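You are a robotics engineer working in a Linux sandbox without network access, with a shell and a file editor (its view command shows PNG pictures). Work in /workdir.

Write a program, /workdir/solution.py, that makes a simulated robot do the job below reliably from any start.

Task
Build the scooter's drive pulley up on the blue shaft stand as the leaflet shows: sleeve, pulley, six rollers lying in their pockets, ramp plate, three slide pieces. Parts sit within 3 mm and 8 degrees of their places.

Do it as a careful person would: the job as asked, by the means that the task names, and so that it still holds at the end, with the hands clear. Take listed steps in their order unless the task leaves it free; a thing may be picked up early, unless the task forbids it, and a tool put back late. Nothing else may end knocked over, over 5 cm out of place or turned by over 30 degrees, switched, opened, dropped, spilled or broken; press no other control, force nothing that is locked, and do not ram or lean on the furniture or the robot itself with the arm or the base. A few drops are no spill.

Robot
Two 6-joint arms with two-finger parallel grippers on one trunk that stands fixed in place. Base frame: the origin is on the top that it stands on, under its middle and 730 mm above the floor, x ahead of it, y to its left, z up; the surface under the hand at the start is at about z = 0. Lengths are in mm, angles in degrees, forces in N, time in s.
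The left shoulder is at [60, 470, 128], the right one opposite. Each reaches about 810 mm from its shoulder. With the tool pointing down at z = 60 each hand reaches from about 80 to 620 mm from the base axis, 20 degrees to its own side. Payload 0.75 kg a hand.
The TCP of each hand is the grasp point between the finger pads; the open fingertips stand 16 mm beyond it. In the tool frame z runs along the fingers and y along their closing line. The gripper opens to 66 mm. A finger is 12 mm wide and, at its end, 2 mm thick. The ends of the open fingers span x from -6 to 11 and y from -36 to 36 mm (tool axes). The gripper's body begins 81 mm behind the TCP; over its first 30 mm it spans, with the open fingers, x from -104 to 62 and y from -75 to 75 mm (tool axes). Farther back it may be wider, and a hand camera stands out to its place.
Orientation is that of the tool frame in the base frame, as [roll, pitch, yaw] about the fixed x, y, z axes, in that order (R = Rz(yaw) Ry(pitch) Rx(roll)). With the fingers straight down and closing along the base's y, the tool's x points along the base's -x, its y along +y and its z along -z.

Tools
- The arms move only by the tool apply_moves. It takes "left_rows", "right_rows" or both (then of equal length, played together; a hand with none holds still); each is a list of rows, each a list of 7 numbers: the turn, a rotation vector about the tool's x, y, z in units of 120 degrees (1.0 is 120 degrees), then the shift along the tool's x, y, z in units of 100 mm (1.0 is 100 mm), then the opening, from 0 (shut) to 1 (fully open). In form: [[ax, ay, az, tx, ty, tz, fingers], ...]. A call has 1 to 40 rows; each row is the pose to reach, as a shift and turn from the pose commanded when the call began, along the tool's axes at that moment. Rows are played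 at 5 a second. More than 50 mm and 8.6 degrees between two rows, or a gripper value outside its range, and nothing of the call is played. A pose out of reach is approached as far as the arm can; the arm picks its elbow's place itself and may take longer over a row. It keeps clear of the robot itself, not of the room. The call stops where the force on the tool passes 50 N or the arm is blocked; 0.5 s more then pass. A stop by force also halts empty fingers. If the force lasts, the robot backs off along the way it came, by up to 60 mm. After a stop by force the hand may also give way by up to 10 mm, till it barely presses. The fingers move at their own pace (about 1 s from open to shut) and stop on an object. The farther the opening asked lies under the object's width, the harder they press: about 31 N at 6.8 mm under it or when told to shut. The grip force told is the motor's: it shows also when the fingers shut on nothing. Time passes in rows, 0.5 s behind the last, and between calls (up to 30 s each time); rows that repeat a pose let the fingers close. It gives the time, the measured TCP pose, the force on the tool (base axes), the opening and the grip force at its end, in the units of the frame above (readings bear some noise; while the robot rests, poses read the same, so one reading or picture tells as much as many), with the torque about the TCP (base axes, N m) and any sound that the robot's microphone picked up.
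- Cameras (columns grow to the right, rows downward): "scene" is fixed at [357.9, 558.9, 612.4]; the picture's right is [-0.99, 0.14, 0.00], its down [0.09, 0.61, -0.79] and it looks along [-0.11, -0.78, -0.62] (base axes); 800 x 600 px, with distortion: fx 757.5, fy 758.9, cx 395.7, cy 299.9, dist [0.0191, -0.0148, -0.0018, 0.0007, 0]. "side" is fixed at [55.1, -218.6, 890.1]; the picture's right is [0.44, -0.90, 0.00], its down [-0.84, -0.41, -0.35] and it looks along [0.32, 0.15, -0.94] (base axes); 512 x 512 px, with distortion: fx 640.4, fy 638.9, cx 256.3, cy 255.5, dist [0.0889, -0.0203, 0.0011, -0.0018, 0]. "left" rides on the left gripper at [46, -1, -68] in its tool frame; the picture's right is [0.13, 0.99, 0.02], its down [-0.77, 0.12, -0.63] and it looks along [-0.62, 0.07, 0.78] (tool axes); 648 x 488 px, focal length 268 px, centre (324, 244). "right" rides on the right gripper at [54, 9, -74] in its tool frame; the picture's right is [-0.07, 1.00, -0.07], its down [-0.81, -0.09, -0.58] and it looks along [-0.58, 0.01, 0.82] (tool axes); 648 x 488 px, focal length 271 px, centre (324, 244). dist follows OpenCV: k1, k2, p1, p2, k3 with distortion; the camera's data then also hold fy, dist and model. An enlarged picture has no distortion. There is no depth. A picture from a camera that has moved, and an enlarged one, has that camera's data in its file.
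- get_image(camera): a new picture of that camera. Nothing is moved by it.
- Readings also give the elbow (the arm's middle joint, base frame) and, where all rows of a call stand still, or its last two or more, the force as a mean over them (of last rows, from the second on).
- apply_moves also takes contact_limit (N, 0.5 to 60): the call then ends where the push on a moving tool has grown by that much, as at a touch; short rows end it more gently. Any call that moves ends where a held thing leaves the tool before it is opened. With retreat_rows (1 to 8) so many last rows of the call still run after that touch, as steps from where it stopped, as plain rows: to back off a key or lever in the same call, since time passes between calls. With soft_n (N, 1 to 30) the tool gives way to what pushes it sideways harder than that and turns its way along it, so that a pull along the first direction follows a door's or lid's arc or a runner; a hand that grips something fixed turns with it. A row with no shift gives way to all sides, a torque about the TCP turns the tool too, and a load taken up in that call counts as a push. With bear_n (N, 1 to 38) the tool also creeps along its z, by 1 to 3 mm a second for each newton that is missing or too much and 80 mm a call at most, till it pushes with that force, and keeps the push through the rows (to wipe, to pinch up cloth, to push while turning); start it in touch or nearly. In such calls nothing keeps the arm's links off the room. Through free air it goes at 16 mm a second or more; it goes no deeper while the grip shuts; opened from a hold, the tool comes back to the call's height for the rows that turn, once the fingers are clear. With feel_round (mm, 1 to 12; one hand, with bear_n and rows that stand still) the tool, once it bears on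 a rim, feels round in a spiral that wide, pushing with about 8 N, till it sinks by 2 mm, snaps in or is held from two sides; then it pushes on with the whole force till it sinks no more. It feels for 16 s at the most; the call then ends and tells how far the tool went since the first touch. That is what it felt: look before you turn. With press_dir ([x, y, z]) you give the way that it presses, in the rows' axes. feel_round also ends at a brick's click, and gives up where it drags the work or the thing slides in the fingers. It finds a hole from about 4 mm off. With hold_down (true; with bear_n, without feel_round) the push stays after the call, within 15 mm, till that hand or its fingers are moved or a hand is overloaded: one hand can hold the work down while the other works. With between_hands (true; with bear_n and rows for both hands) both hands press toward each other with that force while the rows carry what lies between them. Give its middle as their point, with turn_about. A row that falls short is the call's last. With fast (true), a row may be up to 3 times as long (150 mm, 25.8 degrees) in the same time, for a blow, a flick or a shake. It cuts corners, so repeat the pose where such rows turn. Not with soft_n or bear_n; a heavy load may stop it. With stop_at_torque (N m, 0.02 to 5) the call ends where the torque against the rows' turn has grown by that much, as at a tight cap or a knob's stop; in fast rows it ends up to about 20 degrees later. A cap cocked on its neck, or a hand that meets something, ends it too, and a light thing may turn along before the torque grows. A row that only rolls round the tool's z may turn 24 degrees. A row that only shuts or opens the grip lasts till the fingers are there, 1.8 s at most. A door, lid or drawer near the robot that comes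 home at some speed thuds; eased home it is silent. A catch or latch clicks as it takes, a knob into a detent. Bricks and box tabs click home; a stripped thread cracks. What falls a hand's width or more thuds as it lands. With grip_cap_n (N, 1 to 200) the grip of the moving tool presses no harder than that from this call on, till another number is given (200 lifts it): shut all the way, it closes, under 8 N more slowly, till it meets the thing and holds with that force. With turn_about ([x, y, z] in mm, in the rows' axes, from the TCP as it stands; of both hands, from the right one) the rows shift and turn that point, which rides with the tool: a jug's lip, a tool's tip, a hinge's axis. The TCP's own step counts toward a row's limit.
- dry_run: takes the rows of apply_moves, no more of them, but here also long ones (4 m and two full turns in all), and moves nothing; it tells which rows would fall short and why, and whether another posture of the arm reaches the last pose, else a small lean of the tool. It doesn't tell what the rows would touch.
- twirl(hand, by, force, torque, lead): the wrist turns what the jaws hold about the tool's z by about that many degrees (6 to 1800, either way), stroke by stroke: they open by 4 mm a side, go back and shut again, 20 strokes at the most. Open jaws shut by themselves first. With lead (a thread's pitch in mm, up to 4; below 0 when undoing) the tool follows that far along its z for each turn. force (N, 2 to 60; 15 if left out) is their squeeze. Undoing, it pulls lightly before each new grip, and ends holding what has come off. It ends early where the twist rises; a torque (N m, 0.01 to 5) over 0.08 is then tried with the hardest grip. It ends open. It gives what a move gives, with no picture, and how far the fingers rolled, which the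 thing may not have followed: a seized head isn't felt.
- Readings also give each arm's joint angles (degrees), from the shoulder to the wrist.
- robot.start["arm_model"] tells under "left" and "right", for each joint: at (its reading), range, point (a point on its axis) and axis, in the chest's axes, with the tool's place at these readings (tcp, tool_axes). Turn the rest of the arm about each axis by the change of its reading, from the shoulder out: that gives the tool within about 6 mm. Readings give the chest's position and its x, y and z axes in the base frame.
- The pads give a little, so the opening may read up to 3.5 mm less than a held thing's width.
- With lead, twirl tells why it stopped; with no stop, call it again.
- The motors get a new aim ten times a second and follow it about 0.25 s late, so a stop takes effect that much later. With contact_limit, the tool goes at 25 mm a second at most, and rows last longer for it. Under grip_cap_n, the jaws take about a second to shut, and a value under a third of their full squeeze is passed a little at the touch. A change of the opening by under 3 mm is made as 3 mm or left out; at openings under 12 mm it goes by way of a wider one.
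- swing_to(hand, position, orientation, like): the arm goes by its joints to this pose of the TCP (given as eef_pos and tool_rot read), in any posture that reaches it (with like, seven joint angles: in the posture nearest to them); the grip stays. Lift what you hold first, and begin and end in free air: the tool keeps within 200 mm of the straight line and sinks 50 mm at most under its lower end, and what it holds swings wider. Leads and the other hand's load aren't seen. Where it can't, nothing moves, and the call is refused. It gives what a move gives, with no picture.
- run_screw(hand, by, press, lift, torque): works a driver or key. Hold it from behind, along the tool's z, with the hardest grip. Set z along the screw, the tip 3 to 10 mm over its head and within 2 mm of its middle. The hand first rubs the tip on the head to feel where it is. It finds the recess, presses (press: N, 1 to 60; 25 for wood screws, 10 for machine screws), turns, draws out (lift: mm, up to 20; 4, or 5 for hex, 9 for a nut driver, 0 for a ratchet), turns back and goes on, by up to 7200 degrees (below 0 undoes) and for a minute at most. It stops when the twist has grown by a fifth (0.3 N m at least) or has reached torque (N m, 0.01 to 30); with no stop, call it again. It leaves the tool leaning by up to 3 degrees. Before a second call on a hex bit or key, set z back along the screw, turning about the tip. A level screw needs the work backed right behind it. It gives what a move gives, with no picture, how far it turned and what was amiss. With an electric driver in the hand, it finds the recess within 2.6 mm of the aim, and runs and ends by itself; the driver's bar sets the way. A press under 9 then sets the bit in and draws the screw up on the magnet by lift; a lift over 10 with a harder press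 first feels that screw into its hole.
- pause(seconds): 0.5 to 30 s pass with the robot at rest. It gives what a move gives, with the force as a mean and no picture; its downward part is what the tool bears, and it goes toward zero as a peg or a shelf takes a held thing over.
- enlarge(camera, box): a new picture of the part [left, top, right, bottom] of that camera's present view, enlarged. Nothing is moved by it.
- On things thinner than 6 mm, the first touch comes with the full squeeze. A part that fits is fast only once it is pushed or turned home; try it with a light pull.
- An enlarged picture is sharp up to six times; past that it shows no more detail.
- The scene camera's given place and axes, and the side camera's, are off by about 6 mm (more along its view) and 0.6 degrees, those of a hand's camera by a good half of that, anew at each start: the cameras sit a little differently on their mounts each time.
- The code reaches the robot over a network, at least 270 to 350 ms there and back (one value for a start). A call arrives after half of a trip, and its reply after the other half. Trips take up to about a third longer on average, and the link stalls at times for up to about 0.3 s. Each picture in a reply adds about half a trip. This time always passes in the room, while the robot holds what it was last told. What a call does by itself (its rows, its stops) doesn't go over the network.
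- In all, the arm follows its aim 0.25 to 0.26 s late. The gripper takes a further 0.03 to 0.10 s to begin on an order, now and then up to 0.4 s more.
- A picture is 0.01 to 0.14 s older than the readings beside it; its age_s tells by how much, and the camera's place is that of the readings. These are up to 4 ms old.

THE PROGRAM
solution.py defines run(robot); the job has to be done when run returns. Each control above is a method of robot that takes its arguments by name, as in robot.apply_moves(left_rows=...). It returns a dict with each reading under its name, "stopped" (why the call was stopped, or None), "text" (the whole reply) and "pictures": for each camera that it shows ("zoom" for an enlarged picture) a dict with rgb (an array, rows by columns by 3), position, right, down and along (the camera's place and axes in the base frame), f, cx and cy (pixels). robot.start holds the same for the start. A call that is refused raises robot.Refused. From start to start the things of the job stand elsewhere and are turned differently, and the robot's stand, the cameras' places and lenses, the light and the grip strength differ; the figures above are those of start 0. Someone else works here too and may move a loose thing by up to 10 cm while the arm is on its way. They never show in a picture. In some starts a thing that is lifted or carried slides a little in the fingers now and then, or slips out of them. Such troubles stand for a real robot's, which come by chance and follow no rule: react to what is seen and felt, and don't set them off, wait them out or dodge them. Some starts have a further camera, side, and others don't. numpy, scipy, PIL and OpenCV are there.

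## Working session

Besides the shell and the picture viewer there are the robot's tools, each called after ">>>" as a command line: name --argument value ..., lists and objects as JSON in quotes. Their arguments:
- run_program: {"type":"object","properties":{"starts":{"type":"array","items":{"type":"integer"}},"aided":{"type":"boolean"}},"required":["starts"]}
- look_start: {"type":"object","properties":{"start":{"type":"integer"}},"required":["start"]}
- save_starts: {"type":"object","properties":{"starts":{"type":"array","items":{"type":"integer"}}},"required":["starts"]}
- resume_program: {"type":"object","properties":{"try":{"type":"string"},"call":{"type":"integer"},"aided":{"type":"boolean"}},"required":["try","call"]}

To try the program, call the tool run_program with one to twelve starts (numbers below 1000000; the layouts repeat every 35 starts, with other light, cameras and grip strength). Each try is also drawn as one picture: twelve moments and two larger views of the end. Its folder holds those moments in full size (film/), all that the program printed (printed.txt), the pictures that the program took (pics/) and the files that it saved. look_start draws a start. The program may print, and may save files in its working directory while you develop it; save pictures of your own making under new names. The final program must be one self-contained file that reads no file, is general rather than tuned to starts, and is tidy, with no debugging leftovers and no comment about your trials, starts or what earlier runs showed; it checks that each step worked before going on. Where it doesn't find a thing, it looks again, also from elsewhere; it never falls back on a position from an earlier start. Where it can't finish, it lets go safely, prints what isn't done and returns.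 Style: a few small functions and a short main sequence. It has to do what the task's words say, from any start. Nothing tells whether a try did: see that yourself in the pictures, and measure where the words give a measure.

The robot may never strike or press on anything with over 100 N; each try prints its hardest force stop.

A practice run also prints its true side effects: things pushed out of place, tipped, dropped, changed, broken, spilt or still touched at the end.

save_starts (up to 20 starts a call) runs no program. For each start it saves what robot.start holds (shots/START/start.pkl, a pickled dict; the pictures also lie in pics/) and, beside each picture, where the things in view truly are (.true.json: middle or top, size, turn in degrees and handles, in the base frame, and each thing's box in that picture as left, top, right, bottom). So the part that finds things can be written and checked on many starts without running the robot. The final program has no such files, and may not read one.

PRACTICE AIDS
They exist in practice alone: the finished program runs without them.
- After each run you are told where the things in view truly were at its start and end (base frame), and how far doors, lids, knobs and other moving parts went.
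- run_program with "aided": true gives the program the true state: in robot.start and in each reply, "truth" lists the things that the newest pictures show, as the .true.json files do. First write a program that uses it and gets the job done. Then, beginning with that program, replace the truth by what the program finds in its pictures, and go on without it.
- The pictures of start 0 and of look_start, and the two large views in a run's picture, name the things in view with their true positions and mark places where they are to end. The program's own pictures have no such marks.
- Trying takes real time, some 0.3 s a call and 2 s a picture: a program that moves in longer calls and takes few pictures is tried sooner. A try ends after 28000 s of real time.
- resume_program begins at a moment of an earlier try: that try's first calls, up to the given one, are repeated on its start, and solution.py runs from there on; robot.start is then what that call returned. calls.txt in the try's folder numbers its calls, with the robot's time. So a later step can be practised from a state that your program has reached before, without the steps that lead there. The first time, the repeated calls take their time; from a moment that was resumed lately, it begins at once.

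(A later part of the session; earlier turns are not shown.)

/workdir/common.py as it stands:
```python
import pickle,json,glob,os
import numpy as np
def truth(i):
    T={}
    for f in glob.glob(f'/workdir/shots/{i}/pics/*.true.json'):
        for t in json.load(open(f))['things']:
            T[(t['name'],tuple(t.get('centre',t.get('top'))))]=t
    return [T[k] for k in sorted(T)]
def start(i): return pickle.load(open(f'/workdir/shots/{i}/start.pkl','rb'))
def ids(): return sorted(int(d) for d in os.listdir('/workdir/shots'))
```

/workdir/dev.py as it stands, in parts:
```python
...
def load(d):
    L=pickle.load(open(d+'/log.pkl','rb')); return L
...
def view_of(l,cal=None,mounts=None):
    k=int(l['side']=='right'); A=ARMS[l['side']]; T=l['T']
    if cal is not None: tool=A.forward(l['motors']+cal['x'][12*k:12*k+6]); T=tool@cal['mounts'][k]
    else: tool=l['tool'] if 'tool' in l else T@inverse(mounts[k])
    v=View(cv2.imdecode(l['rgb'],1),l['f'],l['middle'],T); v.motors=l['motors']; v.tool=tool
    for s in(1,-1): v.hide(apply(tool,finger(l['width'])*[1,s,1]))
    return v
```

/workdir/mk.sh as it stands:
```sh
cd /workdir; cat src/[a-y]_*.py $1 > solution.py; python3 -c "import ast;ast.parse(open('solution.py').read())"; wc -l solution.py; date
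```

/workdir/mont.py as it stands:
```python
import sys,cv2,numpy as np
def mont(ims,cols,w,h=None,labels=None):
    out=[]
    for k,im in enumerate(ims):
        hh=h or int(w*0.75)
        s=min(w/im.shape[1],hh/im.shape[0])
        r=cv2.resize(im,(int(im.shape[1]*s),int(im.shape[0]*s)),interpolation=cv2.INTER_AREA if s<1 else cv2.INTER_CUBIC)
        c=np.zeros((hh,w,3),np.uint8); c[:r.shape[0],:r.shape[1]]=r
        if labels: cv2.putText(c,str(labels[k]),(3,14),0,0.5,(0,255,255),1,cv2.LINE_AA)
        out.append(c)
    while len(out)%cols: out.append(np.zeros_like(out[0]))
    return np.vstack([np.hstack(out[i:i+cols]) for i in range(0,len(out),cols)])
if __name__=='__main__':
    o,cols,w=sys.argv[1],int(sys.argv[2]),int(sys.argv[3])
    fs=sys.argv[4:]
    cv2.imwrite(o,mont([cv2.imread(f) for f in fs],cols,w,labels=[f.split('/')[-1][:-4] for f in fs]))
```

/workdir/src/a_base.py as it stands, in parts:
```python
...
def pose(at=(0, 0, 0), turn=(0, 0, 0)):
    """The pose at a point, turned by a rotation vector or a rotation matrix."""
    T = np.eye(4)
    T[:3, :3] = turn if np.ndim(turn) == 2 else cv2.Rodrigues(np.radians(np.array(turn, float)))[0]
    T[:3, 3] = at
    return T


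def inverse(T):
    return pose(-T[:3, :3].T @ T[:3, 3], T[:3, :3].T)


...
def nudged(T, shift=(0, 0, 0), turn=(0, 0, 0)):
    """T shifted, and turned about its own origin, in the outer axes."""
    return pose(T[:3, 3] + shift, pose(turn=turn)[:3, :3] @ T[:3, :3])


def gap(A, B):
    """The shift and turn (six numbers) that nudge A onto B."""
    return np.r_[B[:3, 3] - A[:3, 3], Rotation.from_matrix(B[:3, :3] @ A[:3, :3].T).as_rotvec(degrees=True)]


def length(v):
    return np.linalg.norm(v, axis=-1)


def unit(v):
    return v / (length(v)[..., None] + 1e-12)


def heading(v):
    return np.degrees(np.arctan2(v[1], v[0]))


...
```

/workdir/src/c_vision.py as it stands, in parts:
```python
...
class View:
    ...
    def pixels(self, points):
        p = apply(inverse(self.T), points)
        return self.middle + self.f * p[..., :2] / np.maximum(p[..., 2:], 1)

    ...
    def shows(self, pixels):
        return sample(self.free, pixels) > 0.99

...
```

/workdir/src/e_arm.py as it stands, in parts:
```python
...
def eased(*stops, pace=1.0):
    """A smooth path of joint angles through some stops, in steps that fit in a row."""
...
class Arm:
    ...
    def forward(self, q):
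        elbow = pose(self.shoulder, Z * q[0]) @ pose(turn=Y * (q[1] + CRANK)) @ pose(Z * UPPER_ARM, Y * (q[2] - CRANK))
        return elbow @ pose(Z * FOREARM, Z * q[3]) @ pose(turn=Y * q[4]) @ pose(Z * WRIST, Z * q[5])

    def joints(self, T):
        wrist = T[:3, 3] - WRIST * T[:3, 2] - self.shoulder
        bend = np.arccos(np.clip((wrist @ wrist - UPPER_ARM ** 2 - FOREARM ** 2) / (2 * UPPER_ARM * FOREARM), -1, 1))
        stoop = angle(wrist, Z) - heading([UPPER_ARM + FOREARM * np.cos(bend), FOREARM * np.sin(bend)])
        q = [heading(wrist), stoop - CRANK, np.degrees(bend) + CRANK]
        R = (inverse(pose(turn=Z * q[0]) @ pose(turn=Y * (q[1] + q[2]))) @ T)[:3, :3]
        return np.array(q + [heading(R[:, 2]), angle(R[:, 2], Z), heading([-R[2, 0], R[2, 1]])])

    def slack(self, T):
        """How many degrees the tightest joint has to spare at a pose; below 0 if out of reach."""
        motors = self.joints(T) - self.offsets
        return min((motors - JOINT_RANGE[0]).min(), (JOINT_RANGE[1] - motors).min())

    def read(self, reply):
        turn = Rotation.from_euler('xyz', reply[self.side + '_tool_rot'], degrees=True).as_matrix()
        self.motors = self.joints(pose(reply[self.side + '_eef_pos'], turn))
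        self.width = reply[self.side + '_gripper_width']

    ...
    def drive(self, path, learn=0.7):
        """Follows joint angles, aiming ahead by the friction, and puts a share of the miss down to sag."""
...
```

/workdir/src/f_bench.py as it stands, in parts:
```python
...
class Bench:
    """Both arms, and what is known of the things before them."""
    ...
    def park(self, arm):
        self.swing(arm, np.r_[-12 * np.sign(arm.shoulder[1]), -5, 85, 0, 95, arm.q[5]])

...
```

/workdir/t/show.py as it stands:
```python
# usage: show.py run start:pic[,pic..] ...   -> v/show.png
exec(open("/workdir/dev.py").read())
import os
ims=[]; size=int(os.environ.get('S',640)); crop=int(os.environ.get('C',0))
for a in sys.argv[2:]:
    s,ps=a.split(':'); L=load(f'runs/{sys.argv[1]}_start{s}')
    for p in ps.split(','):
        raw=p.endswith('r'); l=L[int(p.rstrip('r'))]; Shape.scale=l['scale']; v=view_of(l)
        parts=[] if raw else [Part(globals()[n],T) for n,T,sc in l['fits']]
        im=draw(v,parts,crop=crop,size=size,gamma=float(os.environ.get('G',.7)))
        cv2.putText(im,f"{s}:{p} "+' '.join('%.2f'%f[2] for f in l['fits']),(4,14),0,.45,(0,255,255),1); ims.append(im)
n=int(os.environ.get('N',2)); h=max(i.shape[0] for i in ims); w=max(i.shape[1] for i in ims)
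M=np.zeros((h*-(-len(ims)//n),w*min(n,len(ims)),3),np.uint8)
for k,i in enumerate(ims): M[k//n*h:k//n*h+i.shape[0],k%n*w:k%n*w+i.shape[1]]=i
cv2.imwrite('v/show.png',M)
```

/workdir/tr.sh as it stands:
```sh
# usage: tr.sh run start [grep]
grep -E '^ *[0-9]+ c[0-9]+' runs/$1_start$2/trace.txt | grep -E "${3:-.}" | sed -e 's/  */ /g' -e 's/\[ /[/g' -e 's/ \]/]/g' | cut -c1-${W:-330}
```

```bash
cd /workdir && for s in 5 6 7; do echo == $s; W=170 sh tr.sh 015 $s 'empty_seats|TROUBLE|plan|sink' | cut -d' ' -f1,3- | sed -e 's/sink \([-0-9.]*\) .* \(\[[^[]*\)$/sink \1 \2/' | tail -n +8; done
```

```text
== 5
 c131 p42 empty_seats pulley 0 
 c135 p44 empty_seats rollers 6 
 c142 p46 plan right final=True cost 1.0=0.0+1.0 w 15 open 27 lean 3,0 
 c158 p50 sink -1.3 [0.6 -0.2 -1.3]2N 
 c165 p52 empty_seats rollers 5 
 c169 p54 plan right final=True cost 1.0=0.0+1.0 w 15 open 27 lean 1,0 
 c187 p58 sink 0.3 [0.1 -1. 0.3]1N 
 c194 p60 empty_seats rollers 4 (3s)
 c198 p62 plan right final=True cost 1.0=0.0+1.0 w 15 open 27 lean 2,0 
 c214 p66 sink -1.2 [0.1 -0.6 -1.2]6N 
 c221 p68 empty_seats rollers 3 (3s)
 c225 p70 plan right final=True cost 1.3=0.3+1.0 w 15 open 27 lean 15,0 
 c240 p74 sink 0.5 [0.1 -0.3 0.5]3N 
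 c247 p76 empty_seats rollers 3 (4s)
 c251 p78 plan right final=True cost 1.8=0.8+1.0 w 15 open 27 lean 15,0 
 c266 p82 sink 15.0 [-0.3 1.6 15.]12N 
 c275 p85 sink 14.6 [-1.2 1.8 14.6]12N 
 c283 p88 sink 14.2 [-2.4 2.5 14.2]10N 
 c292 p91 sink 14.9 [-0.2 1. 14.9]8N 
 c301 p94 sink 14.8 [-0.7 1.6 14.8]8N 
 c310 p97 sink 14.2 [-1.6 2.2 14.2]12N 
 c318 p100 sink 14.6 [-1.2 1.5 14.6]10N 
 c319 p100 TROUBLE fit_in it does not go in
1031 p102 empty_seats rollers 2 (3s)
1044 p104 plan right final=True cost 1.9=0.9+1.0 w 15 open 22 lean 15,0 
1091 p108 sink -1.0 [0.1 0.5 -1.]3N 
1109 p110 empty_seats rollers 1 (3s)
1127 p112 plan right final=True cost 1.0=0.0+1.0 w 15 open 27 lean 0,0 
1173 p116 sink 0.7 [-0.8 1.1 0.7]4N 
1188 p118 empty_seats rollers 0 (4s)
1200 p120 empty_seats ramp plate 1 
1200 p120 plan right final=True cost 0.5=0.5+0.0 w 30 open 42 lean 1,0 
1274 p125 sink 0.1 [-0.5 0.6 0.1]4N 
1291 p127 empty_seats ramp plate 0 
1303 p129 empty_seats slide pieces 3 (3s)
1336 p131 plan left final=True cost 1.5=0.5+1.0 w 20 open 32 lean 11,10 
1388 p135 sink 10.6 [0.4 -1. 10.6]14N 
1411 p138 sink 0.3 [0.6 -0.9 0.3]6N 
1433 p140 empty_seats slide pieces 2 (3s)
1446 p142 plan left final=True cost 0.5=0.0+0.5 w 20 open 32 lean 1,0 
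1476 p146 TROUBLE fit_in its seat is out of reach
1521 p148 empty_seats slide pieces 2 (4s)
1539 p150 plan left final=True cost 0.5=0.0+0.5 w 20 open 32 lean 1,0 
1586 p154 sink 0.7 [0.4 0.1 0.7]1N 
1602 p156 empty_seats slide pieces 3 STRAY Slide [301.1 34.2 55.1] yaw 115.0 tilt 5.7 0.00 (42s)
1642 p158 plan right final=True cost 1.6=1.1+0.5 w 20 open 27 lean 5,0 
1701 p162 sink 14.0 [-0.6 1.2 14.]12N 
== 6
 c119 p39 empty_seats pulley 0 
 c123 p41 empty_seats rollers 6 (3s)
 c130 p43 plan right final=True cost 3.5=0.1+3.4 w 14 open 26 lean 4,30 
 c148 p47 sink 0.2 [1.1 0.1 0.2]2N 
 c155 p49 empty_seats rollers 5 
 c159 p51 plan right final=True cost 4.0=0.0+3.9 w 14 open 26 lean 3,30 
 c178 p55 sink 1.1 [0. 0.9 1.1]4N 
 c185 p57 empty_seats rollers 4 (3s)
 c189 p59 plan left final=True cost 1.0=0.0+1.0 w 14 open 26 lean 3,0 
 c209 p63 sink 0.2 [0.3 -1.1 0.2]6N 
 c216 p65 empty_seats rollers 4 (13s)
 c222 p67 plan right final=True cost 4.0=0.0+3.9 w 14 open 26 lean 2,30 
 c237 p71 sink 14.6 [2.2 2.1 14.6]8N 
 c245 p74 sink 16.0 [2.9 1.9 16.]8N 
 c255 p77 sink 15.0 [4. 1.2 15.]6N 
 c265 p80 sink 14.9 [2.5 1.2 14.9]6N 
 c274 p83 sink 14.5 [3.1 2.4 14.5]8N 
 c284 p86 sink 15.3 [1.7 1.7 15.3]6N 
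 c294 p89 sink 15.2 [2.5 1.1 15.2]5N 
 c295 p89 TROUBLE fit_in it does not go in
1001 p91 empty_seats rollers 4 STRAY Roller [344.5 115.9 28.1] yaw -59.0 tilt 86.1 0.00 (4s)
1015 p93 plan left final=True cost 11.1=10.1+1.0 w 14 open 26 lean 6,0 
1060 p97 sink -2.5 [-0.4 0.1 -2.5]2N 
1075 p99 empty_seats rollers 3 (3s)
1103 p101 plan right final=False cost 5.0=0.0+0.0 w 18 open 30 lean 2,0 (4s)
1171 p104 plan left final=True cost 1.0=0.0+1.0 w 14 open 26 lean 2,0 
1210 p108 sink -0.9 [-0.1 -1.6 -0.9]2N 
1226 p110 empty_seats rollers 2 (3s)
1251 p112 plan left final=True cost 1.6=0.6+1.0 w 14 open 26 lean 5,0 
1307 p116 sink -1.4 [0.3 -0.1 -1.4]4N 
1325 p118 empty_seats rollers 1 (4s)
1354 p120 plan left final=True cost 1.0=0.0+1.0 w 14 open 26 lean 2,0 
1432 p124 sink 2.1 [0.7 -0.8 2.1]10N 
1452 p126 empty_seats rollers 2 STRAY Roller [345.2 86.6 26.8] yaw 65.6 tilt 91.8 0.00 (14s)
1476 p128 plan left final=True cost 11.0=10.0+1.0 w 14 open 26 lean 1,0 
1493 p129 TROUBLE take the fingers missed it
1507 p131 empty_seats rollers 0 (3s)
1523 p133 empty_seats ramp plate 1 
1523 p133 plan right final=True cost 3.8=2.9+0.9 w 28 open 40 lean 19,20 
1596 p138 sink 1.0 [-0.2 -0.1 1.]1N 
1613 p140 empty_seats ramp plate 0 
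1632 p142 empty_seats slide pieces 3 (4s)
1649 p144 plan right final=True cost 1.4=0.5+1.0 w 19 open 31 lean 10,10 
1698 p148 sink 3.0 [-0.6 -0.2 3.]3N 
== 7
 c122 p41 empty_seats pulley 0 
 c126 p43 empty_seats rollers 6 
 c130 p45 plan left final=True cost 1.0=0.0+1.0 w 14 open 26 lean 1,0 
 c145 p49 sink -0.8 [0.2 -0.5 -0.8]4N 
 c152 p51 empty_seats rollers 5 
 c158 p53 plan right final=True cost 1.0=0.0+1.0 w 14 open 26 lean 0,0 
 c174 p57 sink -2.3 [0.1 -0.5 -2.3]4N 
 c181 p59 empty_seats rollers 4 (3s)
 c185 p61 plan right final=True cost 1.0=0.0+1.0 w 14 open 26 lean 1,0 
 c202 p65 sink -0.5 [0.4 1.1 -0.5]4N 
 c209 p67 empty_seats rollers 3 (3s)
 c213 p69 plan right final=True cost 1.0=0.0+1.0 w 14 open 26 lean 2,0 
 c230 p73 sink 0.0 [0.5 0.6 0.]4N 
 c237 p75 empty_seats rollers 2 (3s)
 c242 p77 plan right final=True cost 1.5=0.0+1.4 w 14 open 26 lean 3,0 
 c260 p81 sink 0.2 [-0.1 -1.1 0.2]0N 
 c267 p83 empty_seats rollers 1 (3s)
 c271 p85 plan right final=True cost 3.9=0.0+3.9 w 14 open 26 lean 1,30 
 c288 p89 sink 1.3 [0.5 1.4 1.3]9N 
 c295 p91 empty_seats rollers 0 (3s)
 c299 p93 empty_seats ramp plate 1 
 c299 p93 plan right final=True cost 1.1=0.8+0.3 w 28 open 40 lean 0,0 
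1006 p98 sink -0.6 [-0.7 -0.5 -0.6]1N 
1021 p100 empty_seats ramp plate 0 
1032 p102 empty_seats slide pieces 3 (3s)
1059 p104 plan left final=True cost 1.4=0.5+1.0 w 19 open 31 lean 10,10 
1103 p108 sink 0.9 [0.1 -0.8 0.9]10N 
1123 p110 empty_seats slide pieces 2 (3s)
1137 p112 plan left final=True cost 1.4=0.4+1.0 w 19 open 31 lean 9,10 
1178 p116 sink 16.9 [0.2 -2.1 16.9]12N 
1194 p119 sink 17.3 [0. -2.5 17.3]11N 
1209 p122 sink 11.3 [1. -0.1 11.3]13N 
1228 p125 sink -0.2 [-0.2 -1. -0.2]9N 
1243 p127 empty_seats slide pieces 1 (3s)
1269 p129 plan left final=True cost 3.2=2.3+1.0 w 19 open 31 lean 20,10 
1305 p130 TROUBLE take it is no longer where it was
1323 p132 empty_seats slide pieces 2 STRAY Slide [274.7 7.5 52.9] yaw -124.1 tilt 2.2 0.00 (23s)
1354 p134 plan left final=True cost 1.6=0.7+1.0 w 19 open 31 lean 15,10 
1366 p135 TROUBLE take it is no longer where it was
1382 p137 empty_seats slide pieces 1 STRAY Slide [279.1 75.8 50.8] yaw -65.1 tilt 62.3 0.00 (37s)
1425 p139 plan left final=False cost 18.2=11.3+1.4 w 14 open 26 lean 27,30 (5s)
1460 p140 TROUBLE take it is no longer where it was
1475 p142 empty_seats slide pieces 3 STRAY Slide [336.2 31.1 48.3] yaw -10.6 tilt 2.5 0.00 (42s)
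1516 p144 plan left final=True cost 1.9=0.9+1.0 w 19 open 31 lean 9,10 
1573 p148 sink 15.0 [2.2 -2.6 15.]11N 
1592 p151 sink 15.1 [2.9 -2.3 15.1]11N 
1608 p154 sink 15.2 [3.2 -1.5 15.2]9N 
1627 p157 sink 15.4 [1.9 -1.3 15.4]10N 
1643 p160 sink 15.6 [2.1 -1. 15.6]6N 
1662 p163 sink 15.3 [2.9 -1.2 15.3]7N 
1679 p166 sink 15.5 [2.8 -1.4 15.5]6N 
1681 p166 TROUBLE fit_in it does not go in
```

```bash
cd /workdir && W=130 sh tr.sh 015 5 ' p7[56] ' | cut -d' ' -f3-; W=130 sh tr.sh 015 6 ' p(6[45]|12[56]) ' | cut -d' ' -f3-; python3 t/show.py 015 5:75,76 6:64,65
```

```text
c245 p75 locate Pulley [317.4 -2. 34.5] yaw 6.9 tilt 0.1 score 0.83 moved [0.2 -0.2 -0.] 
c245 p75 locate Pulley [317.4 -2. 34.5] yaw 7.0 tilt 0.1 score 0.83 moved [-0. 0. -0.] 
c247 p76 locate Pulley [317.1 -0.9 34.6] yaw 7.2 tilt 0.2 score 0.79 moved [-0.4 1.2 0.] 
c247 p76 locate Pulley [317.1 -0.9 34.6] yaw 7.2 tilt 0.3 score 0.79 moved [0. -0. 0.] 
c247 p76 locate Roller [339.8 15.4 34.7] yaw -51.4 tilt 89.8 score 0.78 moved [-0.7 0.1 -0.6] 
c247 p76 locate Roller [314.7 26.8 35.] yaw 9.9 tilt 89.9 score 0.71 moved [0.8 0.2 -0.2] 
c247 p76 locate Roller [291. 10.6 33.7] yaw 65.0 tilt 90.1 score 0.46 moved [0.2 1.4 -1.6] 
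c247 p76 locate Roller [294.5 -19.3 35.1] yaw 129.2 tilt 90.4 score 0.71 moved [0.2 0.1 -0.1] 
c247 p76 locate Roller [323.4 -28.7 36.8] yaw -173.4 tilt 88.1 score -0.00 moved [2.5 2.1 1.5] 
c247 p76 locate Roller [346.3 -13.1 32.2] yaw -106.8 tilt 91.0 score -0.01 moved [2.3 0.3 -3.] 
c247 p76 locate Roller [291.4 10.3 34.6] yaw -115.4 tilt 90.4 score 0.66 moved [1.9 -1.3 -7.8] 
c247 p76 locate Roller [290.8 10.8 33.2] yaw -114.3 tilt 90.5 score 0.48 moved [-0.5 0.5 -1.4] 
c247 p76 empty_seats rollers 3 (4s)
c214 p64 locate Pulley [319.5 100.3 29.1] yaw 1.0 tilt 0.0 score 0.64 moved [-0.4 0.8 -0.5] 
c214 p64 locate Pulley [319.5 100.3 28.9] yaw -3.0 tilt 0.0 score 0.88 moved [-0. 0. -0.3] 
c216 p65 locate Pulley [318.7 100. 28.9] yaw -3.2 tilt 0.1 score 0.89 moved [-0.7 -0.3 0.] 
c216 p65 locate Pulley [318.7 100. 28.9] yaw -3.3 tilt 0.2 score 0.89 moved [-0. 0. -0.] 
c216 p65 locate Roller [345.2 113.3 27.3] yaw -64.4 tilt 89.6 score 0.67 moved [1.4 0.6 -2.3] 
c216 p65 locate Roller [320. 128.4 28.6] yaw -0.8 tilt 90.1 score 0.69 moved [-0.9 0.8 -0.9] 
c216 p65 locate Roller [296.4 114.9 29.8] yaw 54.5 tilt 89.7 score 0.74 moved [-0.1 -0.2 0.2] 
c216 p65 locate Roller [295.8 87. 30.1] yaw 116.5 tilt 89.3 score -0.00 moved [0.7 -0.9 0.6] 
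c216 p65 locate Roller [317.8 74.2 26.4] yaw 176.8 tilt 88.9 score -0.00 moved [-0.2 1.2 -3.2] 
c216 p65 locate Roller [342.2 85.3 24.8] yaw -129.4 tilt 89.2 score -0.00 moved [-0.2 -0.1 -4.8] 
c216 p65 locate Roller [345. 112.9 29.5] yaw -59.9 tilt 85.2 score 0.65 moved [3.8 2.8 -14.9] 
c216 p65 locate Roller [344.8 113.1 29.6] yaw -58.2 tilt 89.8 score 0.69 moved [3.6 3. -14.8] (8s)
c216 p65 locate Roller [344.8 112.3 28.4] yaw -61.0 tilt 91.1 score 0.54 moved [0. -0.8 -1.2] 
c216 p65 empty_seats rollers 4 (13s)
p125 locate Pulley [320.5 99.9 28.6] yaw 3.7 tilt 0.0 score 0.86 moved [1.2 1.8 -0.1] 
p125 locate Pulley [320.5 99.9 28.5] yaw 4.0 tilt 0.1 score 0.87 moved [-0. -0. -0.] 
p126 locate Pulley [319.7 99.4 28.8] yaw 3.7 tilt 0.2 score 0.86 moved [-0.8 -0.5 0.3] 
p126 locate Pulley [319.7 99.4 28.9] yaw 3.7 tilt 0.3 score 0.87 moved [0. 0. 0.1] 
p126 locate Roller [342.7 116.3 26.8] yaw -60.8 tilt 90.0 score 0.68 moved [-0.4 1.1 -2.5] 
p126 locate Roller [318.8 126.8 29.7] yaw 6.6 tilt 90.2 score 0.67 moved [0.2 -0.3 0.5] 
p126 locate Roller [296.1 111.5 28.7] yaw 61.6 tilt 90.0 score 0.70 moved [0.2 -0.4 -0.5] 
p126 locate Roller [297.3 84.8 29.4] yaw 122.2 tilt 89.7 score 0.75 moved [-0.5 0.2 0.2] 
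p126 locate Roller [323.2 73. 29.3] yaw -179.4 tilt 89.6 score 0.64 moved [0.9 0.3 0.] 
p126 locate Roller [345.5 87. 26.3] yaw -118.6 tilt 90.0 score 0.54 moved [0.4 -0.9 -2.9] 
p126 locate Roller [345. 86.6 25.1] yaw -120.2 tilt 86.8 score 0.59 moved [3.2 -0.3 -11.] 
p126 locate Roller [345.2 86.2 25.] yaw 66.3 tilt 93.7 score 0.62 moved [3.3 -0.7 -11.1] (8s)
p126 locate Roller [345.2 86.6 26.8] yaw 65.6 tilt 91.8 score 0.63 moved [0.1 0.3 1.8] 
p126 locate Roller [342.7 116.3 26.2] yaw -59.6 tilt 89.3 score 0.68 moved [0.7 0.8 -1.6] 
p126 locate Roller [342.7 116.3 26.] yaw -59.6 tilt 89.4 score 0.67 moved [0. 0. -0.2] 
p126 empty_seats rollers 2 STRAY Roller [345.2 86.6 26.8] yaw 65.6 tilt 91.8 0.00 (14s)
```

View /workdir/v/show.png

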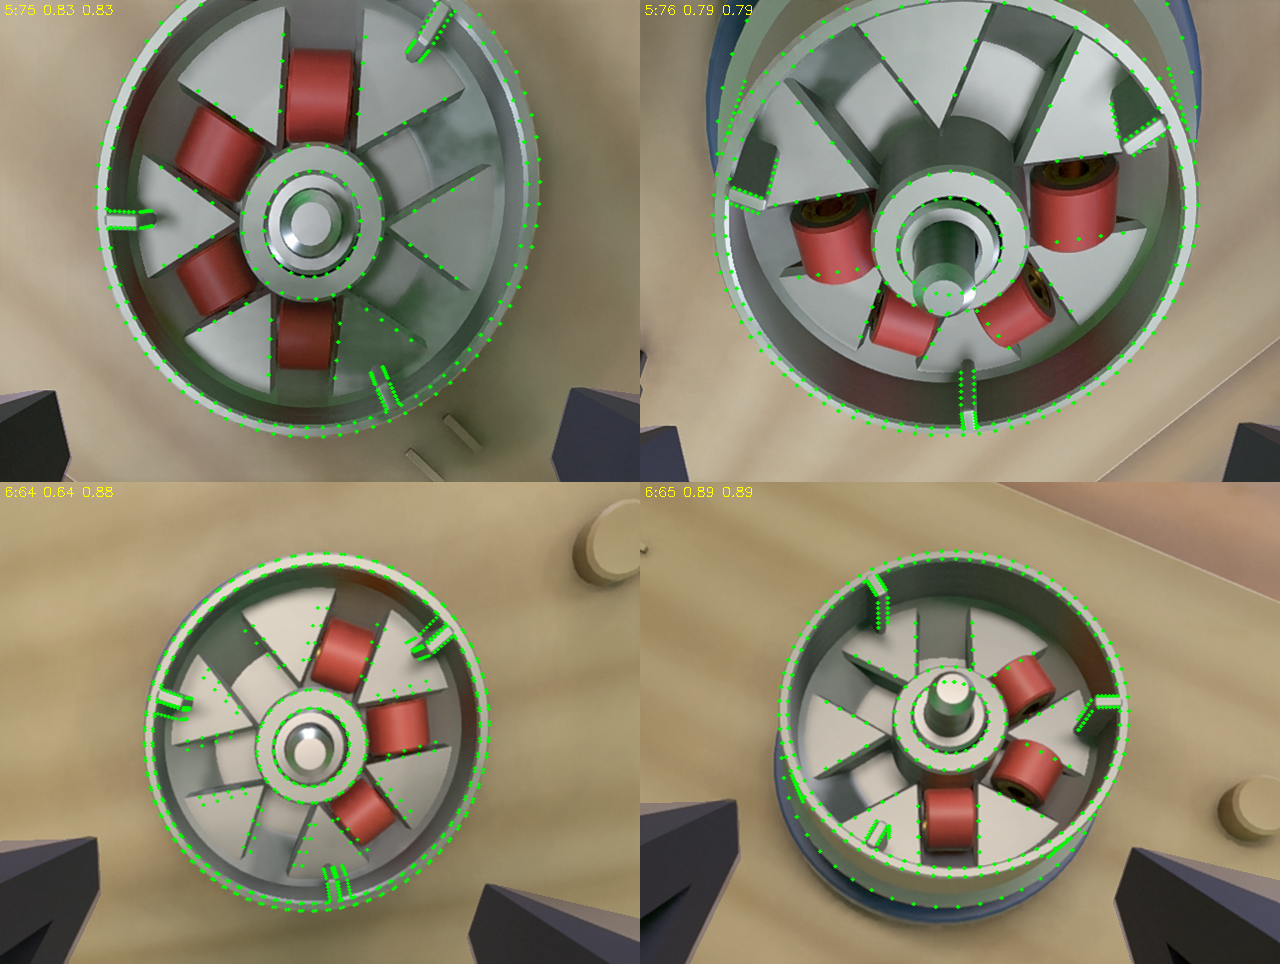

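```bash
cd /workdir && cat > t/truth.py <<'E'
# truth.py run start [from]: assembly state relative to stand/pulley at each check
exec(open("/workdir/dev.py").read())
L=load(f'runs/{sys.argv[1]}_start{sys.argv[2]}'); last=None
for i,l in enumerate(L):
    if not l['truth'] or i<int((sys.argv+['0'])[3]): continue
    if last is None: last=''
    P=[t for t in l['truth'] if 'drive' in t['name']]
    if not P or 'views_of' not in l['tag']: continue
    P=P[0]; c=np.array(P['centre']); s=f"pul {c.round()} {P.get('yaw')} |"
    for t in l['truth']:
        if 'centre' in t and t is not P and length(np.array(t['centre'])[:2]-c[:2])<60 and any(k in t['name'] for k in('roller','slide','ramp')):
            v=np.array(t['centre'])-c; s+=f" {t['name'][:2]} r{length(v[:2]):.1f} z{v[2]:.1f} y{((t.get('yaw') or 0)-(heading(v) if 'ramp' not in t['name'] else P.get('yaw') or 0)+15)%30-15:.0f};"
    if s!=last: print(i,s)
    last=s
E
python3 - <<'E'
import pickle
L=pickle.load(open('/workdir/runs/015_start7/log.pkl','rb'))
for t in L[100]['truth'][:4]: print(t)
E
python3 t/truth.py 015 7 80
```

```text
{'name': 'blue shaft stand', 'centre': [292.0, 38.0, 37.0], 'size': [116.0, 116.0, 60.0], 'yaw': -85.0, 'tilt': 0, 'foot_top_z': [7.0, 67.0]}
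{'name': 'steel sleeve', 'centre': [292.0, 38.0, 35.0], 'size': [23.0, 23.0, 34.0], 'yaw': -6.0, 'tilt': 0, 'foot_top_z': [18.0, 52.0]}
{'name': 'drive pulley', 'centre': [292.0, 39.0, 39.0], 'size': [108.0, 108.0, 41.0], 'yaw': 114.0, 'tilt': 0, 'foot_top_z': [18.0, 59.0]}
{'name': 'gold ramp plate', 'centre': [292.0, 39.0, 58.0], 'size': [90.0, 91.0, 12.0], 'yaw': -125.0, 'tilt': 0, 'foot_top_z': [52.0, 64.0]}
82 pul [291.  39.  39.] 115.0 | re r27.5 z0.0 y-3; re r27.2 z0.0 y0; re r26.8 z0.0 y0; re r26.9 z0.0 y5; re r27.1 z0.0 y-2;
90 pul [292.  39.  39.] 114.0 | re r28.0 z0.0 y-1; re r26.4 z0.0 y1; re r27.7 z0.0 y0; re r26.0 z0.0 y3; re r27.1 z0.0 y1; re r27.2 z0.0 y0;
99 pul [292.  39.  39.] 114.0 | go r0.0 z19.0 y1; re r28.0 z0.0 y-1; re r26.4 z0.0 y1; re r27.7 z0.0 y0; re r26.0 z0.0 y3; re r27.1 z0.0 y1; re r27.2 z0.0 y0;
109 pul [292.  38.  39.] 113.0 | go r0.0 z19.0 y1; re r28.6 z0.0 y-1; re r26.4 z0.0 y0; re r27.3 z0.0 y1; re r26.9 z0.0 y3; re r27.2 z0.0 y2; re r26.2 z0.0 y-0; bl r38.2 z14.0 y0;
126 pul [291.  37.  39.] 115.0 | go r1.4 z19.0 y-1; re r28.0 z0.0 y-0; re r26.6 z0.0 y-2; re r27.3 z0.0 y1; re r27.3 z0.0 y2; re r28.1 z0.0 y1; re r28.1 z0.0 y-1; bl r39.1 z14.0 y-1; bl r38.0 z14.0 y1;
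```

```bash
cd /workdir && for s in 0 4 5 22; do echo == $s; python3 t/truth.py 015 $s 95 | sed -e 's/ z0.0//g; s/re r/r/g' | tail -5; done; W=150 sh tr.sh 015 0 'empty_seats|TROUBLE|plan|sink' | cut -d' ' -f1,3- | sed -e 's/sink \([-0-9.]*\) .* \(\[[^[]*\)$/sink \1 \2/' | tail -n 22
```

```text
== 0
98 pul [301. -51.  41.] -120.0 | go r1.0 z20.0 y4; r28.7 y0; r28.0 y-2; r28.2 y4; r28.3 y-4; r28.0 y-4; r27.8 y-2;
105 pul [301. -51.  41.] -120.0 | go r0.0 z20.0 y0; r28.7 y0; r28.0 y-2; r28.2 y4; r28.3 y-4; r28.0 y-4; r26.9 y-1;
115 pul [302. -51.  41.] -120.0 | go r1.0 z20.0 y-1; r27.8 y2; r28.0 y1; r27.3 y3; r29.2 y-3; r28.0 y-8; r28.7 y-3; bl r40.0 z15.0 y0;
126 pul [302. -51.  41.] -121.0 | go r1.4 z20.0 y0; r27.8 y0; r28.0 y1; r28.2 y3; r29.2 y-4; r28.0 y-7; r28.3 y-1; bl r40.3 z15.0 y-1; bl r40.0 z15.0 y0;
134 pul [301. -51.  41.] -123.0 | go r1.0 z20.0 y1; r28.3 y0; r28.0 y-1; r28.6 y3; r28.7 y-4; r28.1 y-5; r28.0 y-0; bl r40.0 z15.0 y-1; bl r40.2 z15.0 y0; bl r41.0 z15.0 y-0;
== 4
95 pul [265.  10.  36.] 110.0 | r27.8 y-5; r27.3 y1; r26.9 y0; r28.4 y3; r27.5 y3; r28.3 y5;
104 pul [265.  10.  36.] 110.0 | go r1.0 z19.0 y0; r27.8 y-5; r27.3 y1; r26.9 y0; r28.4 y3; r27.5 y3; r28.3 y4;
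114 pul [265.  10.  36.] 110.0 | go r1.0 z19.0 y2; r27.8 y-4; r27.3 y2; r26.9 y0; r28.4 y3; r27.5 y4; r27.7 y2; bl r39.5 z15.0 y-1;
131 pul [265.  10.  36.] 106.0 | go r1.0 z19.0 y0; r26.9 y-5; r26.7 y2; r26.9 y3; r27.9 y3; r27.9 y3; r28.3 y1; bl r39.6 z15.0 y-1; bl r40.3 z15.0 y0;
139 pul [265.   9.  36.] 109.0 | go r1.0 z19.0 y0; r27.8 y-5; r26.5 y3; r28.5 y3; r29.4 y2; r27.5 y2; r28.3 y2; bl r40.2 z15.0 y0; bl r38.9 z15.0 y2; bl r39.6 z15.0 y-1;
== 5
109 pul [319.  -1.  40.] -124.0 | r29.1 y-2; r29.1 y-0; r28.8 y2; r28.2 y2; r29.1 y-1;
117 pul [319.  -1.  40.] -121.0 | r28.3 y-3; r29.0 y1; r28.3 y3; r30.0 y-1; r28.0 y0; r29.5 y1;
126 pul [319.  -1.  40.] -121.0 | go r1.0 z20.0 y1; r28.3 y-3; r28.0 y2; r28.3 y3; r30.0 y-1; r28.0 y-1; r29.5 y2;
139 pul [319.  -1.  40.] -121.0 | go r1.0 z20.0 y0; r28.7 y-1; r29.0 y1; r28.3 y3; r28.7 y-3; r28.0 y1; r29.5 y1; bl r41.2 z16.0 y-0;
155 pul [319.  -1.  40.] -122.0 | go r1.0 z20.0 y0; r28.7 y-2; r29.1 y2; r28.8 y4; r29.2 y-2; r28.0 y0; r29.5 y-0; bl r41.6 z16.0 y1; bl r40.0 z16.0 y-0;
== 22
97 pul [321.  57.  39.] -120.0 | go r0.0 z20.0 y0; r29.2 y-1; r29.2 y-1; r28.7 y-3; r29.0 y-1; r28.0 y-5; r29.5 y1;
113 pul [321.  56.  39.] -120.0 | go r1.0 z20.0 y0; r29.2 y-1; r29.2 y-1; r28.7 y-3; r29.0 y-3; r28.0 y-3; r30.4 y2; bl r39.4 z15.0 y0;
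121 pul [321.  56.  39.] -120.0 | go r1.4 z20.0 y-1; r29.2 y-1; r29.2 y-1; r28.7 y-3; r29.0 y-3; r28.0 y-3; r30.4 y3; bl r40.0 z15.0 y2; bl r41.0 z15.0 y-1;
1132 p104 sink 0.1 [-0. -0.9 0.1]0N 
1147 p106 empty_seats ramp plate 0 (3s)
1162 p108 empty_seats slide pieces 3 (4s)
1180 p110 plan right final=True cost 0.5=0.0+0.5 w 20 open 32 lean 1,0 
1225 p114 sink 1.1 [1. 0.4 1.1]7N 
1240 p116 empty_seats slide pieces 2 (3s)
1260 p118 plan right final=True cost 0.5=0.0+0.5 w 20 open 32 lean 1,0 
1309 p122 sink 9.7 [0.9 1. 9.7]12N 
1334 p125 sink 0.5 [0.3 -0.2 0.5]2N 
1350 p127 empty_seats slide pieces 1 (4s)
1368 p129 plan right final=True cost 0.5=0.0+0.5 w 20 open 32 lean 1,0 
1406 p133 sink 0.8 [1.2 -0.7 0.8]10N 
1425 p135 empty_seats slide pieces 3 STRAY Slide [273.6 -86.5 43.1] yaw -119.8 tilt 7.2 0.00 (13s)
1450 p137 plan right final=True cost 1.0=0.5+0.5 w 20 open 32 lean 2,0 
1458 p138 TROUBLE take it is no longer where it was
1475 p140 empty_seats ramp plate 1 STRAY Plate [297. -48.8 53.7] yaw 2.3 tilt 0.6 0.75 (3s)
1475 p140 plan right final=True cost 0.5=0.5+0.0 w 30 open 42 lean 1,0 
1531 p145 sink 7.6 [0.5 -0.4 7.6]11N 
1569 p149 sink 7.8 [0.5 -0.8 7.8]13N 
1607 p153 sink 7.9 [-0.1 -1. 7.9]12N 
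1643 p157 sink 11.7 [-0.9 -0.2 11.7]12N 
1676 p161 sink 7.4 [1. -0.2 7.4]10N 
```

```bash
cd /workdir && cat > t/x1.py <<'E'


np.set_printoptions(suppress=True,linewidth=200,precision=1)
def run(robot):
    B=Bench(robot); L,R=B.arms
    B.park(L)
    am=robot.apply_moves; last={}
    class W:
        start=robot.start
        def apply_moves(s,**k): last['r']=am(**k); return last['r']
    R.robot=W()
    R.drive(eased(R.q,[60,0,90,0,80,-60],[84.5,20,93,-7.8,66.5,-89.4]))
    print(last['r'].keys()); print('A',R.T[:3,3],R.motors-R.aim)
    def dry(T):
        m=gap(np.eye(4),inverse(R.forward(R.aim))@T)
        return robot.dry_run(right_rows=[np.r_[m[3:]/120,m[:3]/100,1].tolist()])
    print(R.forward([98,36.8,77,-30,88.2,-52.7]))
    R.drive(eased(R.q,[98,36.8,77,-30,88.2,-52.7]),0)
    print(last['r']['text'][:700]); print('B',R.T[:3,3],R.motors-R.aim)
    r=last['r']; T=nudged(R.forward(R.motors),10*Z)
    try:
        r=robot.swing_to(hand='right',position=T[:3,3].tolist(),orientation=Rotation.from_matrix(T[:3,:3]).as_euler('xyz',degrees=True).tolist(),like=r['right_joint angles'])
        print(r['text'][:300]); R.read(r); R.aim=R.joints(T); print('C',R.T[:3,3],R.motors-R.aim,r['time']-last['r']['time'])
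    except robot.Refused as e: print('refused',e); R.aim=R.motors-R.sag
    R.drive(eased(R.q,[60,0,90,0,90,-60])); print('D',R.T[:3,3],R.motors-R.aim)
    for z in (40,120,200):
      for yaw in (0,90,180,270):
        s=''
        for y in (0,-100,-200):
            s+=' |'
            for x in (160,130,100,70,40):
                T=pose([x,y,z],Z*yaw)@pose(turn=Y*180)
                t=dry(T)['text'] if R.slack(T)>1 else None
                s+='-' if t is None else 'x' if 'short' in t and 'no row' not in t.lower() else 'o'
                last[s[-1]]=t
        print(z,yaw,s)
    print(last.get('x'),last.get('o'))
E
sh mk.sh t/x1.py
```

```text
1413 solution.py
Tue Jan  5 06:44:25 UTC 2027
```

>>> run_program --starts '[8]' --aided true

```text
start 8: the program ran to its end; ended at 85 s after 156 calls; force stops 0; side effects: none; picture: runs/016_start8/film.png
truly, at the start (base frame, mm): blue shaft stand middle [340.0, 47.0, 30.0], turned -91.0 degrees; steel sleeve middle [376.0, 277.0, 17.0], turned -166.0 degrees; drive pulley middle [273.0, 219.0, 21.0], turned 77.0 degrees; gold ramp plate middle [417.0, -125.0, 7.0], turned 68.0 degrees; red roller middle [312.0, -36.0, 10.0], turned -163.0 degrees; red roller middle [314.0, -66.0, 10.0], turned 17.0 degrees; red roller middle [321.0, -129.0, 10.0], turned 1.0 degrees; red roller middle [261.0, -25.0, 10.0], turned 1.0 degrees; red roller middle [260.0, -76.0, 10.0], turned -2.0 degrees; red roller middle [268.0, -151.0, 10.0], turned 168.0 degrees; black slide piece middle [492.0, 174.0, 4.0], turned 11.0 degrees; black slide piece middle [352.0, 240.0, 11.0], turned -108.0 degrees; black slide piece middle [347.0, 141.0, 11.0], turned -5.0 degrees; pulley parts board middle [339.0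, 70.0, 2.0], turned -85.0 degrees; pulley leaflet middle [624.0, 80.0, 126.0], turned -85.0 degrees
truly, at the end (base frame, mm): blue shaft stand middle [340.0, 47.0, 30.0], turned -91.0 degrees; steel sleeve middle [376.0, 277.0, 17.0], turned -166.0 degrees; drive pulley middle [273.0, 219.0, 21.0], turned 77.0 degrees; gold ramp plate middle [417.0, -125.0, 7.0], turned 68.0 degrees; red roller middle [312.0, -36.0, 10.0], turned -163.0 degrees; red roller middle [314.0, -66.0, 10.0], turned 17.0 degrees; red roller middle [321.0, -129.0, 10.0], turned 1.0 degrees; red roller middle [261.0, -25.0, 10.0], turned 1.0 degrees; red roller middle [260.0, -76.0, 10.0], turned -2.0 degrees; red roller middle [268.0, -151.0, 10.0], turned 168.0 degrees; black slide piece middle [492.0, 174.0, 4.0], turned 11.0 degrees; black slide piece middle [352.0, 240.0, 11.0], turned -108.0 degrees; black slide piece middle [347.0, 141.0, 11.0], turned -5.0 degrees; pulley parts board middle [339.0, 70.0, 2.0], turned -85.0 degrees; pulley leaflet middle [624.0, 80.0, 126.0], turned -85.0 degrees
dict_keys(['stopped', 'text', 'time', 'left_eef_pos', 'left_tool_rot', 'left_force', 'left_ft_torque', 'left_gripper_width', 'left_grasp_force', 'left_joint angles', 'left_elbow', 'right_eef_pos', 'right_tool_rot', 'right_force', 'right_ft_torque', 'right_gripper_width', 'right_grasp_force', 'right_joint angles', 'right_elbow', "right joints allow a turn about the tool's z of", 'chest position', 'chest axes', 'truth', 'pictures'])
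A [129.4 -36.1  73.3] [-0.1 -0.3 -0.2 -1.1 -0.1  0.9]
[[  0.7  -0.4   0.5  97.9]
 [ -0.3  -0.9  -0.2 -22.2]
 [  0.6   0.   -0.8  50.4]
 [  0.    0.    0.    1. ]]
time: 23.7
left_eef_pos: [398.6, 398.9, 285.4]
left_tool_rot: [-175.2, 1.9, -131.7]
left_force: [3.3, -2.1, 2.6]
left_ft_torque: [0.03, 0.04, 0.06]
left_gripper_width: 66.0
left_grasp_force: 0.0
left_joint angles: [11.4, -5.0, 0.0, 85.0, 0.8, 95.0, 59.7]
left_elbow: [92.0, 463.1, 431.9]
right_eef_pos: [127.9, -35.0, 68.9]
right_tool_rot: [178.7, -10.4, -4.3]
right_force: [0.2, -4.9, -1.3]
right_ft_torque: [0.07, 0.03, 0.05]
right_gripper_width: 66.0
right_grasp_force: 0.1
right_joint angles: [85.9, 22.0, 0.0, 91.2, -11.3, 68.5, -85.5]
right_elbow: [71.8, -303.0, 383.9]
right hand out of reach, approached as far as the arm can: row 7 (row 7: the arm would meet the robot's body; short by 4.0 m
B [127.9 -35.   68.9] [-12.3 -15.2  14.9  18.1 -19.9 -32.6]
time: 24.8
left_eef_pos: [398.6, 398.9, 285.4]
left_tool_rot: [-175.2, 1.9, -131.7]
left_force: [4.3, -1.7, 2.5]
left_ft_torque: [0.04, 0.06, 0.06]
left_gripper_width: 66.0
left_grasp_force: 0.0
left_joint angles: [11.4, -5.0, 0.0, 85.0, 0.8, 95.0, 59.7]
left_elbow: [92.0, 463.1, 431.9]
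right_eef_po
C [127.8 -39.4  70.5] [ 0.   0.7  0.6 -0.1  0.1  0.3] 1.1000000000000014
D [ 237.6 -156.9  224.9] [ 0.3  1.3  0.8 -0.1 -0.2 -0.4]
40 0  |oooxx |ooooo |ooooo
40 90  |oooxx |ooooo |ooooo
40 180  |ooxxx |ooooo |ooooo
40 270  |x---- |xx--- |xx---
120 0  |oooox |ooooo |ooooo
120 90  |oooox |ooooo |ooooo
120 180  |oooxx |ooooo |ooooo
120 270  |x---- |xx--- |xx---
200 0  |ooooo |ooooo |ooooo
200 90  |ooooo |ooooo |ooooo
200 180  |oooox |ooooo |ooooo
200 270  |x---- |xx--- |xx---
right hand would fall short: row 1 (row 1: joint 6 at its end (1 is at the shoulder); short by 17.0 mm and 22.0 degrees; another posture of the arm reaches the last pose) every row is in reach
```

```bash
cd /workdir && W=200 sh tr.sh 015 3 'survey|TROUBLE|STOPPED|plan' | cut -d' ' -f1,3- | sed -e 's/Pul.*Rol[^;]*;//' | head -12; python3 - <<'E'
exec(open("/workdir/dev.py").read())
L=load('runs/015_start3')
for i,l in enumerate(L[:70]):
    if 'survey' in l['tag']:
        v=view_of(l); p=np.array([410,63,5.]); u=v.pixels(p)
        if v.shows(u[None])[0]: print(i,u.round(),unit(v.eye-p)[2].round(2),end='; ')
E
```

```text
 c49 p19 survey 
 c57 p23 plan left final=True cost 0.0=0.0+0.0 w 23 open 35 lean 0,0 
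 c66 p25 STOPPED stopped in row 11 (left hand): the held thing left the tool; the commanded pose is now the measured one
 c66 p25 TROUBLE fit_in a move was stopped
 c67 p25 TROUBLE slide_to it has slipped out of the fingers
 c91 p36 survey  Rol [171. -151. 13.] 0
 c96 p38 TROUBLE inspect it is no longer where it was
 c120 p48 survey  Rol [172. -152. 5.] 0.
 c124 p50 TROUBLE inspect it is no longer where it was
 c150 p61 survey  Rol [246. -126. 5.] 0.
 c155 p63 TROUBLE inspect it is no longer where it was
 c186 p77 survey  Rol [168. -112. 12.] 0.
15 [215. 115.] 0.91; 19 [544.   9.] 0.85; 28 [438. 263.] 0.81; 29 [404. 363.] 0.76; 30 [283. 202.] 0.92; 31 [447. 391.] 0.69; 34 [504. 389.] 0.65; 35 [ 52. 164.] 0.69; 41 [136. 274.] 0.75; 42 [272. 427.] 0.66; 43 [ 35. 105.] 0.67; 44 [324. 247.] 0.87; 45 [493. 337.] 0.74; 46 [453. 379.] 0.71; 58 [427.  49.] 0.97; 61 [ 36. 191.] 0.66; 67 [534. 105.] 0.87; 69 [605. 143.] 0.78; 
```

```bash
cd /workdir && G=1 python3 t/show.py 015 3:30r,44r
```

```text
(no output)
```

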